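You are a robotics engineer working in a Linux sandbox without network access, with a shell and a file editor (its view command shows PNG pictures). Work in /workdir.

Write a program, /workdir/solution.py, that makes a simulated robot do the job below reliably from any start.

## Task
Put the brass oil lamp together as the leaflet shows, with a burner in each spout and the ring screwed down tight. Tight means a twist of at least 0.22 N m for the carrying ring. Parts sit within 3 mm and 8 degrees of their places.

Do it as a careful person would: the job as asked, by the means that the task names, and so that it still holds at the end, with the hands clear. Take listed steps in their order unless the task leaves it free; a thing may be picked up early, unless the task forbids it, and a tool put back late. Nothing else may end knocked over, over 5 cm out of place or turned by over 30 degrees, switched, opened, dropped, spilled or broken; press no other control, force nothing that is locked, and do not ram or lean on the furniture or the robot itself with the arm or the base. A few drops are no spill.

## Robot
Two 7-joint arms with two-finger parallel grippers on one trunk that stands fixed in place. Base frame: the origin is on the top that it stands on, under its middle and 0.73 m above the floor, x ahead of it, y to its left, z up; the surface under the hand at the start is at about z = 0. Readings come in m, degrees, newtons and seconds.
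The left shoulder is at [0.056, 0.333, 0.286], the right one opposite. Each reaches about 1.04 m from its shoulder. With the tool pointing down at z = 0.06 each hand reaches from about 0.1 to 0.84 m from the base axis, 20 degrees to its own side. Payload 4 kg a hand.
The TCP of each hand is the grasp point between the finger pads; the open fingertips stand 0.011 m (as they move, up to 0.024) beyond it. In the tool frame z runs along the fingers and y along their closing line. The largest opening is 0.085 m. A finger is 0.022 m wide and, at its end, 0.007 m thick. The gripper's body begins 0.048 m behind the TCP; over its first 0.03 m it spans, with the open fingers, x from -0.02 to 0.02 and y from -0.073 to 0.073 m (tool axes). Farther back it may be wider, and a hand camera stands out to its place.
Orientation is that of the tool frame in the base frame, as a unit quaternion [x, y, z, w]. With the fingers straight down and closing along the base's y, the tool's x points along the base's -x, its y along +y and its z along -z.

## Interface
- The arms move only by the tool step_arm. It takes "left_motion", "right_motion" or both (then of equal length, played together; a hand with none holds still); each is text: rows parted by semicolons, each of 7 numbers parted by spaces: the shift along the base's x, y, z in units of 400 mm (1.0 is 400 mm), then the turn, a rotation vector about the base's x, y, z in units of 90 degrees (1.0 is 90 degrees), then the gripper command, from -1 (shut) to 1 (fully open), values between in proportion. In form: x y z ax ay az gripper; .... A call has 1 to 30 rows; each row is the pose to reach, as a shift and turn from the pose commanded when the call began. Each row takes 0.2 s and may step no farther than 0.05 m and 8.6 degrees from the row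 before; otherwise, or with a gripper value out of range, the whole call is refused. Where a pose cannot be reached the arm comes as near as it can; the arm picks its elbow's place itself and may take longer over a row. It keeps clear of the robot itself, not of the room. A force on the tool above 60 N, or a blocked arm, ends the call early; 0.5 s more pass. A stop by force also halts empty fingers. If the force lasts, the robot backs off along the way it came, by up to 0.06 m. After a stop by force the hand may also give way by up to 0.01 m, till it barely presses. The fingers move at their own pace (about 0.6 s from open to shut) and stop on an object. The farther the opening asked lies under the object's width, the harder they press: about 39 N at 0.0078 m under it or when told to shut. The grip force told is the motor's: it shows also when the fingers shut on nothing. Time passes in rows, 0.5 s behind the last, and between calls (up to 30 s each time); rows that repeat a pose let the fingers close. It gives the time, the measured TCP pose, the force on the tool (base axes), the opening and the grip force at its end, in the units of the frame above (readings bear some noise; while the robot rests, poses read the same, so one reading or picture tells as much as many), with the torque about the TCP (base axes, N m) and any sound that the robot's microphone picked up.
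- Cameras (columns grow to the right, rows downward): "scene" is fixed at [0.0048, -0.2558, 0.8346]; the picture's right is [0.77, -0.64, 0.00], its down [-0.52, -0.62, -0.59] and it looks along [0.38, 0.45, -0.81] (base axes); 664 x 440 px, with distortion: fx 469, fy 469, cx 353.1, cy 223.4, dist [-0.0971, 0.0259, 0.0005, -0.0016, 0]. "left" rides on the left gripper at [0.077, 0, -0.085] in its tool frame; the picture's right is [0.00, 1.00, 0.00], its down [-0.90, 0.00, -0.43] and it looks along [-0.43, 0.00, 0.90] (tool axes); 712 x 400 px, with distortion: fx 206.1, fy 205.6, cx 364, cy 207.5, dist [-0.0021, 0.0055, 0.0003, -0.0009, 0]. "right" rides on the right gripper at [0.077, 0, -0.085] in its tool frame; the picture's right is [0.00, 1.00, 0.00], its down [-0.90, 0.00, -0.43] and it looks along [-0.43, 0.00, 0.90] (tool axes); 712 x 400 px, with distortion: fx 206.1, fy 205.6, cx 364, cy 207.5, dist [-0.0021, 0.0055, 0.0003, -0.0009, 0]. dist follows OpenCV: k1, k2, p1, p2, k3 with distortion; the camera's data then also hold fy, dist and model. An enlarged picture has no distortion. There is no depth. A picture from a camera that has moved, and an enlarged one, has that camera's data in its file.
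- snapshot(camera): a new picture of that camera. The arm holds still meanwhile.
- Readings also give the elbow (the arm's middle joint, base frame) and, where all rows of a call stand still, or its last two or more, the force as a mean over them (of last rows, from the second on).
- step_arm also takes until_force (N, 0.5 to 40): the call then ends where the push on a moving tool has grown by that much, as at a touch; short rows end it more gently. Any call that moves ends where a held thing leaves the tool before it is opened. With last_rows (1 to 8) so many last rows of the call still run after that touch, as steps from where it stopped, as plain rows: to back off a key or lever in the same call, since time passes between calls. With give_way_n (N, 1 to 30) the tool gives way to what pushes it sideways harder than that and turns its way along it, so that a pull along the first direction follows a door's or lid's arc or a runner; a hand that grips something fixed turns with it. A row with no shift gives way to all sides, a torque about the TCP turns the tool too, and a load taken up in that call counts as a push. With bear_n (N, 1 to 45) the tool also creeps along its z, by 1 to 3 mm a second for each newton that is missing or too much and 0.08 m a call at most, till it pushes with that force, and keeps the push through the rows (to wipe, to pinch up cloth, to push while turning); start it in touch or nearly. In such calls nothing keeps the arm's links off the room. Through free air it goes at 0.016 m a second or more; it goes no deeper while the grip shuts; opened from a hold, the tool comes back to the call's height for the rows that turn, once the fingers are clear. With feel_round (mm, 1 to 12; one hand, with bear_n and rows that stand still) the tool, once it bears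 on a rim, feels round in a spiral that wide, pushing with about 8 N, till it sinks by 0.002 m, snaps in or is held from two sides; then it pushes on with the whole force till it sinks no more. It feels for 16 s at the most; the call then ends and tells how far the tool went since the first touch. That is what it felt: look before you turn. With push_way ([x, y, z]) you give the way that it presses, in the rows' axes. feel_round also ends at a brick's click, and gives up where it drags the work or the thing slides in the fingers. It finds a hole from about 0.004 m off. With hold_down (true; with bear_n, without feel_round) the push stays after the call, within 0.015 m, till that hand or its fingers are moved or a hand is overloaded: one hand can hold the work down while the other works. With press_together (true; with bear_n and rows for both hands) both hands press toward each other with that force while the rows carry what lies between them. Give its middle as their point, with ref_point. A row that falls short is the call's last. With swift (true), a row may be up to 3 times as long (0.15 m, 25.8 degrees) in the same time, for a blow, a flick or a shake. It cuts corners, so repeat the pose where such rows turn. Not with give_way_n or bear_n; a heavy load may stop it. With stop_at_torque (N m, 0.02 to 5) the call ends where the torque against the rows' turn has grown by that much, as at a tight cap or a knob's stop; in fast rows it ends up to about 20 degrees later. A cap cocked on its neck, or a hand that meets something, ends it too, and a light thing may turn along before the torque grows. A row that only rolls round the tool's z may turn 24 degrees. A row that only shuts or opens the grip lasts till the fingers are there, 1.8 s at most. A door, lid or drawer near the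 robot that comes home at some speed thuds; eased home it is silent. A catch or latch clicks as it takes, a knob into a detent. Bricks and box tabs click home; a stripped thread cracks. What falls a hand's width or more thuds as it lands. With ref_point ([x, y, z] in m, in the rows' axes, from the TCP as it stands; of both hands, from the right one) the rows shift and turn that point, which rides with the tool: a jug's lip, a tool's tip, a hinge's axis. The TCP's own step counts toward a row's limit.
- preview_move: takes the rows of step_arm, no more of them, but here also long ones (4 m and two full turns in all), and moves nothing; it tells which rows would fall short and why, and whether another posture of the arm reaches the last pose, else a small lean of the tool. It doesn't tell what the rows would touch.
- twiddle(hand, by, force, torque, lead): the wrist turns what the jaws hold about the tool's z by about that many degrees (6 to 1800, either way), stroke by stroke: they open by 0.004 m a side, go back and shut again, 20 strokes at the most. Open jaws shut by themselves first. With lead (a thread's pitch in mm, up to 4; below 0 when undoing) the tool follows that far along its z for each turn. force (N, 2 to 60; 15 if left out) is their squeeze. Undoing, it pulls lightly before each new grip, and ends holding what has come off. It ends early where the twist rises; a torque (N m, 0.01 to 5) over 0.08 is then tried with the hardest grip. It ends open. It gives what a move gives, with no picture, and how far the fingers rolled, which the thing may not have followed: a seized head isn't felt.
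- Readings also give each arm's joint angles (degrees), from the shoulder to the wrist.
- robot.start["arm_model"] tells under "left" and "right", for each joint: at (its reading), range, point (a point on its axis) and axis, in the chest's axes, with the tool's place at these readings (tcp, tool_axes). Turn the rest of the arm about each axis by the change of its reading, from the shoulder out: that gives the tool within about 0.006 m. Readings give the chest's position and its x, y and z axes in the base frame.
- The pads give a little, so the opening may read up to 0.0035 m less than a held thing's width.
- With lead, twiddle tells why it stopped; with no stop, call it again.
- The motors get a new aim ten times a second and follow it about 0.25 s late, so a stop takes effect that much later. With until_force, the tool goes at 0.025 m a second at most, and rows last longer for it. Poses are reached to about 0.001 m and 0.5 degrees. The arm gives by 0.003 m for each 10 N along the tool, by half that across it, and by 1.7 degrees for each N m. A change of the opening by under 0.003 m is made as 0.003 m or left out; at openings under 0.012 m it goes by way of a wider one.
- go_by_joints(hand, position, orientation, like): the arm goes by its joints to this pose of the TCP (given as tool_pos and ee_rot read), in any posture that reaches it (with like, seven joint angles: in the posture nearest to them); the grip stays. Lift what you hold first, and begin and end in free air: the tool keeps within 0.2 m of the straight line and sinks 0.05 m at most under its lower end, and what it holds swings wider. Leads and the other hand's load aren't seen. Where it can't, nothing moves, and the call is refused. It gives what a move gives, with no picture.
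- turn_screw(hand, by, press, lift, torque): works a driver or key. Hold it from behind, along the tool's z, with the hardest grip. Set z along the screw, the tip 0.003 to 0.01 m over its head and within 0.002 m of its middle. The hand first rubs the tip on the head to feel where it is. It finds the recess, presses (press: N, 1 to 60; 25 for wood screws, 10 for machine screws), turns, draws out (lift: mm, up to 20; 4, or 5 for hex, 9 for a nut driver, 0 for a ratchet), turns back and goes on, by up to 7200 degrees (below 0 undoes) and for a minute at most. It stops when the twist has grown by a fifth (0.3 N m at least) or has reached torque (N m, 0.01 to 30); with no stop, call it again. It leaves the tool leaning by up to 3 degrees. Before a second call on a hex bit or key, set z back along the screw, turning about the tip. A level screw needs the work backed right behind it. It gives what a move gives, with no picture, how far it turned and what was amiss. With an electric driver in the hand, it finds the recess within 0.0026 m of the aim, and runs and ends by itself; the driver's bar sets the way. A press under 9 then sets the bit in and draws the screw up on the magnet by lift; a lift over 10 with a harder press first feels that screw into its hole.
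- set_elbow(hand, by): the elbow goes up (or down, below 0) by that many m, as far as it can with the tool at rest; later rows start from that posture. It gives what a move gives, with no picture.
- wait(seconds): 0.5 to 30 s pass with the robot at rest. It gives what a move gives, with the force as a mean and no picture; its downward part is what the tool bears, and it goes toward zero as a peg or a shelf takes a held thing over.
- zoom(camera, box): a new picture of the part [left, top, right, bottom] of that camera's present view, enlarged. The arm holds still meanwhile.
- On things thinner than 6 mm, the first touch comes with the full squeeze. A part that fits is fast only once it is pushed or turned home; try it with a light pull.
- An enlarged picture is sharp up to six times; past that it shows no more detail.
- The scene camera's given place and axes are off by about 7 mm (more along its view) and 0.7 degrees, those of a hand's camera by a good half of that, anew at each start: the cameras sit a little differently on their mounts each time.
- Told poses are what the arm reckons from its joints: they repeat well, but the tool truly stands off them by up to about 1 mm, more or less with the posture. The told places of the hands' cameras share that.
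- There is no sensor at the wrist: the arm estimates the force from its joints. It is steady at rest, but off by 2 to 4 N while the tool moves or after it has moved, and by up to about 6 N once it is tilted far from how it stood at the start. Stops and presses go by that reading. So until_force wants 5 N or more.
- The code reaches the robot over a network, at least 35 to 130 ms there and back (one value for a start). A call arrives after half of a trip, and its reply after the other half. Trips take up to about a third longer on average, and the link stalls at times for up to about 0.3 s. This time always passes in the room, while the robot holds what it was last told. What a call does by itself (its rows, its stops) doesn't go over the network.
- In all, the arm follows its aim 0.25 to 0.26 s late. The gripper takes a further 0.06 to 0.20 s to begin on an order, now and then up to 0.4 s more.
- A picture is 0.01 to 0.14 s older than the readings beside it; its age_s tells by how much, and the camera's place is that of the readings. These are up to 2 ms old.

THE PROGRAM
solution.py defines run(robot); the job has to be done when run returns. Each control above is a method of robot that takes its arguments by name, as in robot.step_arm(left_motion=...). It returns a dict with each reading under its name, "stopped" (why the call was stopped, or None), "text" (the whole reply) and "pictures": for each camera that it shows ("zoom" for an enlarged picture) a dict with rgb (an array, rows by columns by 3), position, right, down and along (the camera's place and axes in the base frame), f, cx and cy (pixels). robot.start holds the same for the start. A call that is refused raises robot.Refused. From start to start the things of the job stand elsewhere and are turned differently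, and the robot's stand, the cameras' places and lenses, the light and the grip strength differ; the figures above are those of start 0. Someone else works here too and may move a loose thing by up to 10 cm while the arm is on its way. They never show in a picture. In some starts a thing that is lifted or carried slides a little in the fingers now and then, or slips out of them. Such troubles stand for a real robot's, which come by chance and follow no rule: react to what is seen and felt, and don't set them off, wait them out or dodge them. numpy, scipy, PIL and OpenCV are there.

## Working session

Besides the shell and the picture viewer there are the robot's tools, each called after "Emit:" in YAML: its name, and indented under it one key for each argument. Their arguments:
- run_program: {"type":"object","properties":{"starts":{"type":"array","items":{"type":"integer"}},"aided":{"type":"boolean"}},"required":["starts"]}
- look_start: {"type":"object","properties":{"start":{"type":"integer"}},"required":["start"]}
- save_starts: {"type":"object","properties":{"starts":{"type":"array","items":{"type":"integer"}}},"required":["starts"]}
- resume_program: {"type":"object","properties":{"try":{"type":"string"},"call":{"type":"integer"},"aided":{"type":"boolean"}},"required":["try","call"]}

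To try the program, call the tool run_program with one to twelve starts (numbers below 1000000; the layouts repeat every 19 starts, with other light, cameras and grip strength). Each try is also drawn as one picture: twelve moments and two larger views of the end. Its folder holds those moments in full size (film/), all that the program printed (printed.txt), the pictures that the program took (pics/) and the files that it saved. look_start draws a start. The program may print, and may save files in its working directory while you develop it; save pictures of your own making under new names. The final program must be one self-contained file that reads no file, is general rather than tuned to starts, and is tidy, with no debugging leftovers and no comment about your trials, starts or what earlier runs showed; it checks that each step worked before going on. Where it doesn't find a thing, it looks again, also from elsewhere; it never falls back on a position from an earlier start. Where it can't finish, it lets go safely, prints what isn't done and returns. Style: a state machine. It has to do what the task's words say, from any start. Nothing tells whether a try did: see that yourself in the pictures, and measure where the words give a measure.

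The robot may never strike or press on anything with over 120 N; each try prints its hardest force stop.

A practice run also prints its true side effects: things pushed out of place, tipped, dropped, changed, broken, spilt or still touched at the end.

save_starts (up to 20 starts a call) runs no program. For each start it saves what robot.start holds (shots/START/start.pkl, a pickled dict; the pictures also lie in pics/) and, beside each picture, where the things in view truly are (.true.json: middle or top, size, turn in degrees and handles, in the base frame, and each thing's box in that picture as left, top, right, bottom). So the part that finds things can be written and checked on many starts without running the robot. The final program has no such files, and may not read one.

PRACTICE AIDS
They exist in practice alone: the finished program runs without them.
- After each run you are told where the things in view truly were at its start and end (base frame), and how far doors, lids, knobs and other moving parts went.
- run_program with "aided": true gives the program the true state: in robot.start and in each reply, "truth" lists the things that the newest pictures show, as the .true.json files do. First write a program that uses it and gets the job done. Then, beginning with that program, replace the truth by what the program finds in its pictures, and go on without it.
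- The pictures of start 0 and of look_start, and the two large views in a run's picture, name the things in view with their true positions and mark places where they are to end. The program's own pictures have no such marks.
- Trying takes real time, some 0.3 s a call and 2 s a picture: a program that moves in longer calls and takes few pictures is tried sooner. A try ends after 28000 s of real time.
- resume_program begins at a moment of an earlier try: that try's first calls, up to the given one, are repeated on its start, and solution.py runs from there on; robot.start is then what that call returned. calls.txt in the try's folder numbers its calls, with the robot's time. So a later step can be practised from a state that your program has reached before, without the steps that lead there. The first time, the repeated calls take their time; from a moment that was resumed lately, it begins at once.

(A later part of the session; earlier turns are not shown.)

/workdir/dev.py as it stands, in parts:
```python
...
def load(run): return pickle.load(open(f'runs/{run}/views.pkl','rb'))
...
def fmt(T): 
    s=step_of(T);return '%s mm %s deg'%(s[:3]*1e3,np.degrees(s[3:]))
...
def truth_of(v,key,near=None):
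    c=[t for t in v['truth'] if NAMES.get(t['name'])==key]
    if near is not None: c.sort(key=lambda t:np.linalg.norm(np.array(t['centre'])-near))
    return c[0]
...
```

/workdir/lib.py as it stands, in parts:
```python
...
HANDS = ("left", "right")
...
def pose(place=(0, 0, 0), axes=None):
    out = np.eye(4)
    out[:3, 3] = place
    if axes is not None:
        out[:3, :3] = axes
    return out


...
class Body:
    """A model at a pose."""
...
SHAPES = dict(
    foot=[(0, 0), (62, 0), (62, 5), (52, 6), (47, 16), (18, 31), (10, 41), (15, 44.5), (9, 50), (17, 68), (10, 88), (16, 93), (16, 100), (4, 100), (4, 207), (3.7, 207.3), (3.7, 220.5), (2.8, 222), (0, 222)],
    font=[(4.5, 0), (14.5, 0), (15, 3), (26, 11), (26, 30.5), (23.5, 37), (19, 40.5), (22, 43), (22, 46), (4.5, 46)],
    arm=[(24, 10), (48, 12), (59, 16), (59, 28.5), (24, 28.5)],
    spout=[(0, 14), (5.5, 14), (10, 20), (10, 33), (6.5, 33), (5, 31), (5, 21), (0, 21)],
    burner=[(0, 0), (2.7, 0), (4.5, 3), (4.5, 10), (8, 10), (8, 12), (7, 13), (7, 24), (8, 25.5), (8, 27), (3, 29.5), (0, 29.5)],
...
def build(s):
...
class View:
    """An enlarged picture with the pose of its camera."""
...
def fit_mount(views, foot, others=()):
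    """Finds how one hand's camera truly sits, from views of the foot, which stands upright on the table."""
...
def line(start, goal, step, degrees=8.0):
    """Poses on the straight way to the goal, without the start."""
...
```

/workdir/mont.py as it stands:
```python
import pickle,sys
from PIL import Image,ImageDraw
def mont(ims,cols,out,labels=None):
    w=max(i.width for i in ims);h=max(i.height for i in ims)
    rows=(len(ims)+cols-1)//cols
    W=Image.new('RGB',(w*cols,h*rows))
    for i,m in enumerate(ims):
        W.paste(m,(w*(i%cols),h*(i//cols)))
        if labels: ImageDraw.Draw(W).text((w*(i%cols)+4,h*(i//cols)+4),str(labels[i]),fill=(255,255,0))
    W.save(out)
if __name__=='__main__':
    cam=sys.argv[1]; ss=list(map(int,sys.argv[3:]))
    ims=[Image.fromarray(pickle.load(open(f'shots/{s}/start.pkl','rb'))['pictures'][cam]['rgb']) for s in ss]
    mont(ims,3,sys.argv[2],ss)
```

```bash
cd /workdir; tail -n 12 runs/015*/log.txt | head -60; python3 - <<'E'
from dev import *
V=load('015_start10');mont([Image.fromarray(v['rgb']).resize((1393,513)) for v in V if v['name']=='pano'][:3],1,'/tmp/a.png')
E
```

```text
==> runs/015_start0/log.txt <==
  File "solution.py", line 736, in run
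    try: work(c)
         ~~~~^^^
  File "solution.py", line 760, in work
    park(h)
    ~~~~^^^
  File "solution.py", line 747, in park
    else: a.travel(T)
          ~~~~~~~~^^^
  File "solution.py", line 690, in travel
    raise Trouble(f"the {self.hand} arm did not arrive: {stopped}")
<run_path>.Trouble: the left arm did not arrive: out of reach

==> runs/015_start10/log.txt <==
park right [-49.5   8.4   1.4  83.9  -0.3  87.6   6.2] 10.5
park left [-27.    8.3  28.6  84.9  -4.2  87.6  10.3] 17.1
[ 26.1  41.3 -53.5  62.2  32.1  90.3 144. ]
[ 35.6  34.9 -28.3  63.1  15.8  85.5  34.2]
[ 49.4  32.5  -1.   63.1   0.4  84.5 -74.7]
park left [-30.6   8.5  24.   84.5  -3.5  87.6   9.3] 42.9
[  24.8   17.4  -14.7   87.7    4.4   75.3 -168.8]
[  8.7  21.  -38.4  86.8  13.1  76.8 -57.2]
[ -7.3  31.7 -70.2  86.7  29.9  82.4  47.2]
park right [-73.6  10.5 -28.3  82.7   4.6  88.3   0.2] 68.0

==> runs/015_start3/log.txt <==
park left [-71.   10.  -25.1  83.1   4.2  87.8   0.9] 9.0
park right [-29.    8.3  25.5  84.7  -3.3  87.5   9.6] 16.3
[ -14.8   52.5 -111.4   99.4   48.5  100.7  106.2]
[-18.7  18.7 -72.1  99.4  18.   75.6  25.2]
[  0.1  10.1 -43.3  99.6   7.3  73.4 -82.6]
park left [-63.1   9.3 -15.   83.3   2.2  87.8   3.5] 39.2
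[ 5.890e+01  3.110e+01  8.000e-01  6.560e+01 -1.000e-01  8.340e+01
 -1.647e+02]
[ 45.8  33.7 -24.3  64.2  13.3  85.1 -54.1]
[ 33.5  40.1 -53.5  64.2  31.2  89.3  53.8]
park right [-54.    8.7  -3.8  83.6   0.4  87.8   5.1] 62.7

==> runs/015_start4/log.txt <==
park left [-32.    8.6  22.   84.2  -2.9  88.    8.7] 9.8
park right [-30.1   8.4  24.7  84.4  -3.7  88.    9.7] 16.3
[ -4.8  11.  -55.1 100.9   9.3  72.9 154.8]
[ 10.6   7.8 -35.5 101.1   4.7  72.7  40.2]
[ 22.2   6.6 -22.1 101.5   2.7  72.5 -77.5]
park left [-36.5   8.4  17.4  84.2  -2.8  87.9   9.1] 40.0
[  58.3   26.9   -2.3   72.7    1.4   80.5 -166.1]
[ 44.1  29.6 -27.3  71.5  13.5  82.1 -55.1]
[ 31.2  36.6 -55.3  71.3  29.6  86.4  52.2]
park right [-53.8   8.7  -3.3  83.6  -0.1  87.8   5.5] 62.5
```

View /tmp/a.png

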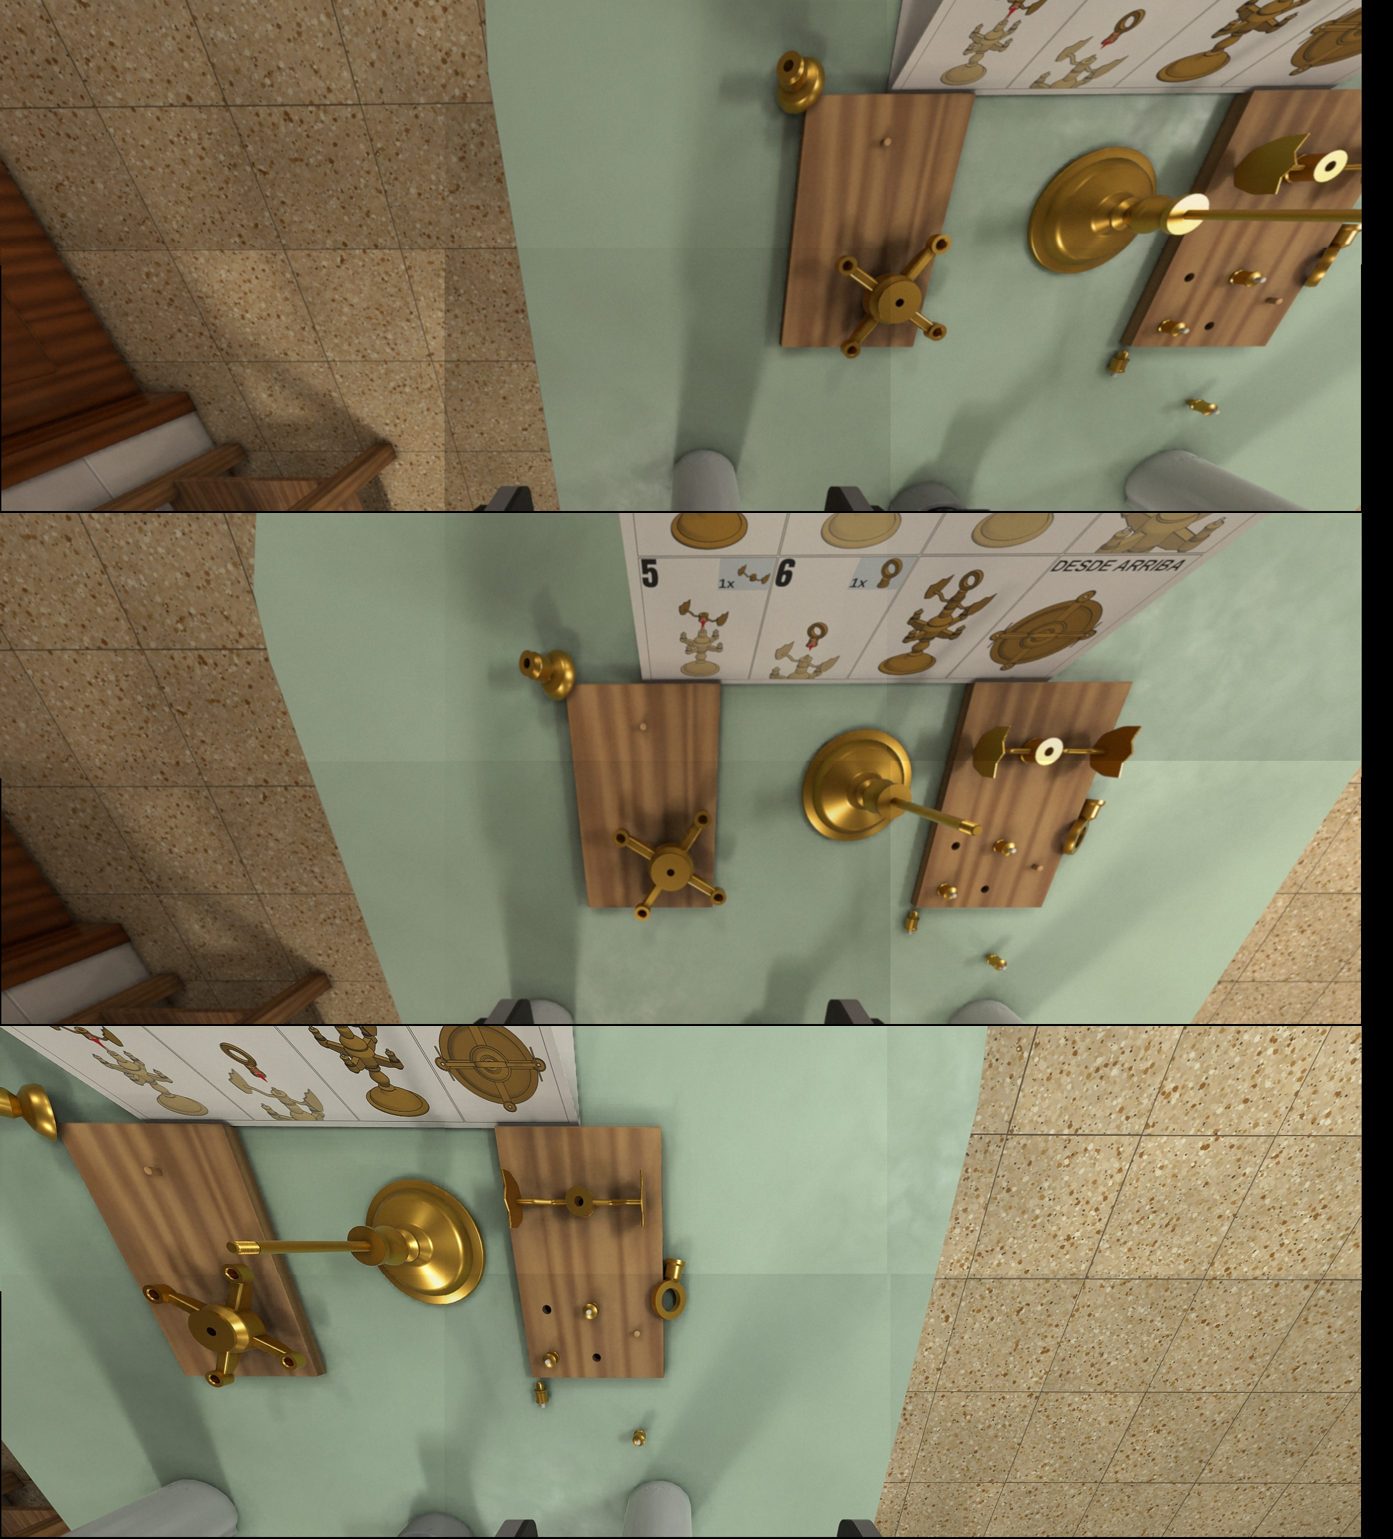

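```bash
cd /workdir; head -6 runs/015_start0/log.txt; tail -4 runs/015_start0/calls.txt; python3 - <<'E'
from dev import *
M=build(SHAPES)
for r in ['015_start0','015_start3','015_start4','015_start10']:
    V=load(r);t=truth_of(V[0],'foot')['centre'];print(r,t)
    for h in HANDS:
        vs=[View(v,h) for v in V if v['hand']==h and v['name']=='cal'];ps=[View(v,h) for v in V if v['hand']==h and v['name']=='pano']
        if not vs: continue
        for use in (vs,vs+ps):
            m,f,a=fit_mount(use,Body(M['foot'],pose((*t[:2],0))));print(' ',h,fmt(m),f.pose[:2,3]*1e3,'%.2f'%a)
        for v in vs[::2]+ps:
            L=np.log(v.rgb[::4,::4]+6).reshape(-1,3);g=(L[:,1]-L[:,0]>0.02)&(L[:,1]-L[:,2]>0)
            print('   ',np.median(L[g]-L[g][:,1:2],0)[[0,2]],end='')
        print()
E
```

```text
park left [-93.3  15.3 -56.8  82.6  12.7  88.9  -8. ] 8.4
park right [-13.8   9.8  45.1  84.8  -7.   88.5  13.6] 16.2
[-132.3  -12.8 -152.8   94.6   -5.9   74.   175.4]
[-119.3  -15.7 -134.9   93.6  -11.3   75.7   60.9]
[-101.9  -24.9 -105.3   93.6  -24.1   80.2  -45.4]
Traceback (most recent call last):
26 36.9 s step_arm
27 37.0 s zoom
28 37.1 s zoom
29 40.9 s step_arm
015_start0 [0.395, 0.141, 0.111]
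  left [-1.77  1.21 -2.64] mm [ 0.29 -0.24 -0.19] deg [395.2  139.97] 0.92
  left [-1.75  1.43 -2.2 ] mm [ 0.33 -0.23 -0.31] deg [395.18 139.91] 0.88
    [-0.14 -0.1 ]    [-0.14 -0.09]    [-0.14 -0.09]    [-0.14 -0.08]    [-0.14 -0.08]
015_start3 [0.337, 0.121, 0.111]
  left [ 2.18 -2.98  0.71] mm [ 0.08  0.22 -0.22] deg [337.25 121.36] 0.92
  left [ 2.77 -1.37  0.69] mm [0.31 0.01 0.32] deg [337.2  121.38] 0.92
    [-0.13 -0.12]    [-0.13 -0.12]    [-0.13 -0.12]    [-0.12 -0.11]    [-0.13 -0.11]
  right [-3.72 -2.24 -2.67] mm [-0.16  0.06 -0.19] deg [336.74 122.13] 0.86
  right [-4.71 -1.78 -1.5 ] mm [-0.05  0.25 -0.26] deg [336.6  122.13] 0.81
    [-0.12 -0.13]    [-0.11 -0.13]    [-0.12 -0.13]    [-0.12 -0.12]    [-0.12 -0.12]
015_start4 [0.312, 0.102, 0.111]
  left [-0.86 -0.96  8.  ] mm [-0.33  0.28  0.02] deg [311.06 101.58] 0.92
  left [-1.19 -0.65  8.21] mm [-0.28  0.39 -0.23] deg [311.04 101.57] 0.91
    [-0.12 -0.15]    [-0.12 -0.15]    [-0.11 -0.15]    [-0.11 -0.14]    [-0.11 -0.14]
  right [-0.18 -1.82 -1.  ] mm [-0.21  0.28  0.01] deg [310.09 102.15] 0.87
  right [-1.02 -1.26 -0.13] mm [-0.1   0.5  -0.28] deg [310.07 102.17] 0.86
    [-0.15 -0.14]    [-0.15 -0.14]    [-0.15 -0.14]    [-0.15 -0.13]    [-0.15 -0.13]
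015_start10 [0.405, -0.082, 0.111]
  left [ 0.99 -1.82 -4.72] mm [-0.27 -0.31 -0.01] deg [405.31 -82.25] 0.89
  left [ 1.22 -1.63 -3.9 ] mm [-0.22 -0.35 -0.03] deg [405.3  -82.31] 0.86
    [-0.07 -0.18]    [-0.07 -0.18]    [-0.07 -0.18]    [-0.07 -0.17]    [-0.07 -0.17]
  right [-2.68 -2.74 -1.66] mm [0.04 0.17 0.03] deg [404.52 -83.22] 0.94
  right [-2.79 -2.51 -1.2 ] mm [0.09 0.19 0.06] deg [404.51 -83.2 ] 0.93
    [-0.11 -0.17]    [-0.1  -0.17]    [-0.1  -0.16]    [-0.11 -0.15]    [-0.1  -0.15]
```

```bash
cd /workdir; python3 - <<'E'
from dev import *
ims=[]
for r,i in (('015_start10',1),('015_start3',-7),('015_start4',-7)):
    v=load(r)[i];rgb=v['rgb'][:,400:1700].astype('f4')
    L=np.log(cv2.GaussianBlur(rgb,(0,0),0.8)+6);rg=L[...,0]-L[...,1];gb=L[...,1]-L[...,2]
    g=(rg<-0.02)&(gb>0);a,b=np.median(rg[g]),np.median(gb[g]);rg-=a;gb-=b
    H=np.histogram2d(gb.ravel(),rg.ravel(),bins=(385,200),range=((-0.4,1.8),(-0.2,0.95)))[0][::-1]
    H=cv2.applyColorMap((np.log1p(H)/np.log1p(H.max())*255).astype('u1'),cv2.COLORMAP_TURBO)[...,::-1].copy()
    for y in (0,.2,.4,.6,1): cv2.line(H,(0,int(385-(y+.4)/2.2*385)),(8,int(385-(y+.4)/2.2*385)),(255,255,255))
    for x in (0,.2,.4,.6): cv2.line(H,(int((x+.2)/1.15*200),376),(int((x+.2)/1.15*200),385),(255,255,255))
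    m=np.clip((gb-0.55*rg+0.1)/0.7,0,1)
    ims.append(Image.fromarray(np.hstack([cv2.resize(rgb,(650,385),interpolation=cv2.INTER_AREA).astype('u1'),cv2.resize(cv2.applyColorMap((m*255).astype('u1'),cv2.COLORMAP_TURBO)[...,::-1],(650,385),interpolation=cv2.INTER_AREA),H])))
mont(ims,1,'/tmp/a.png')
E
```

```text
(no output)
```

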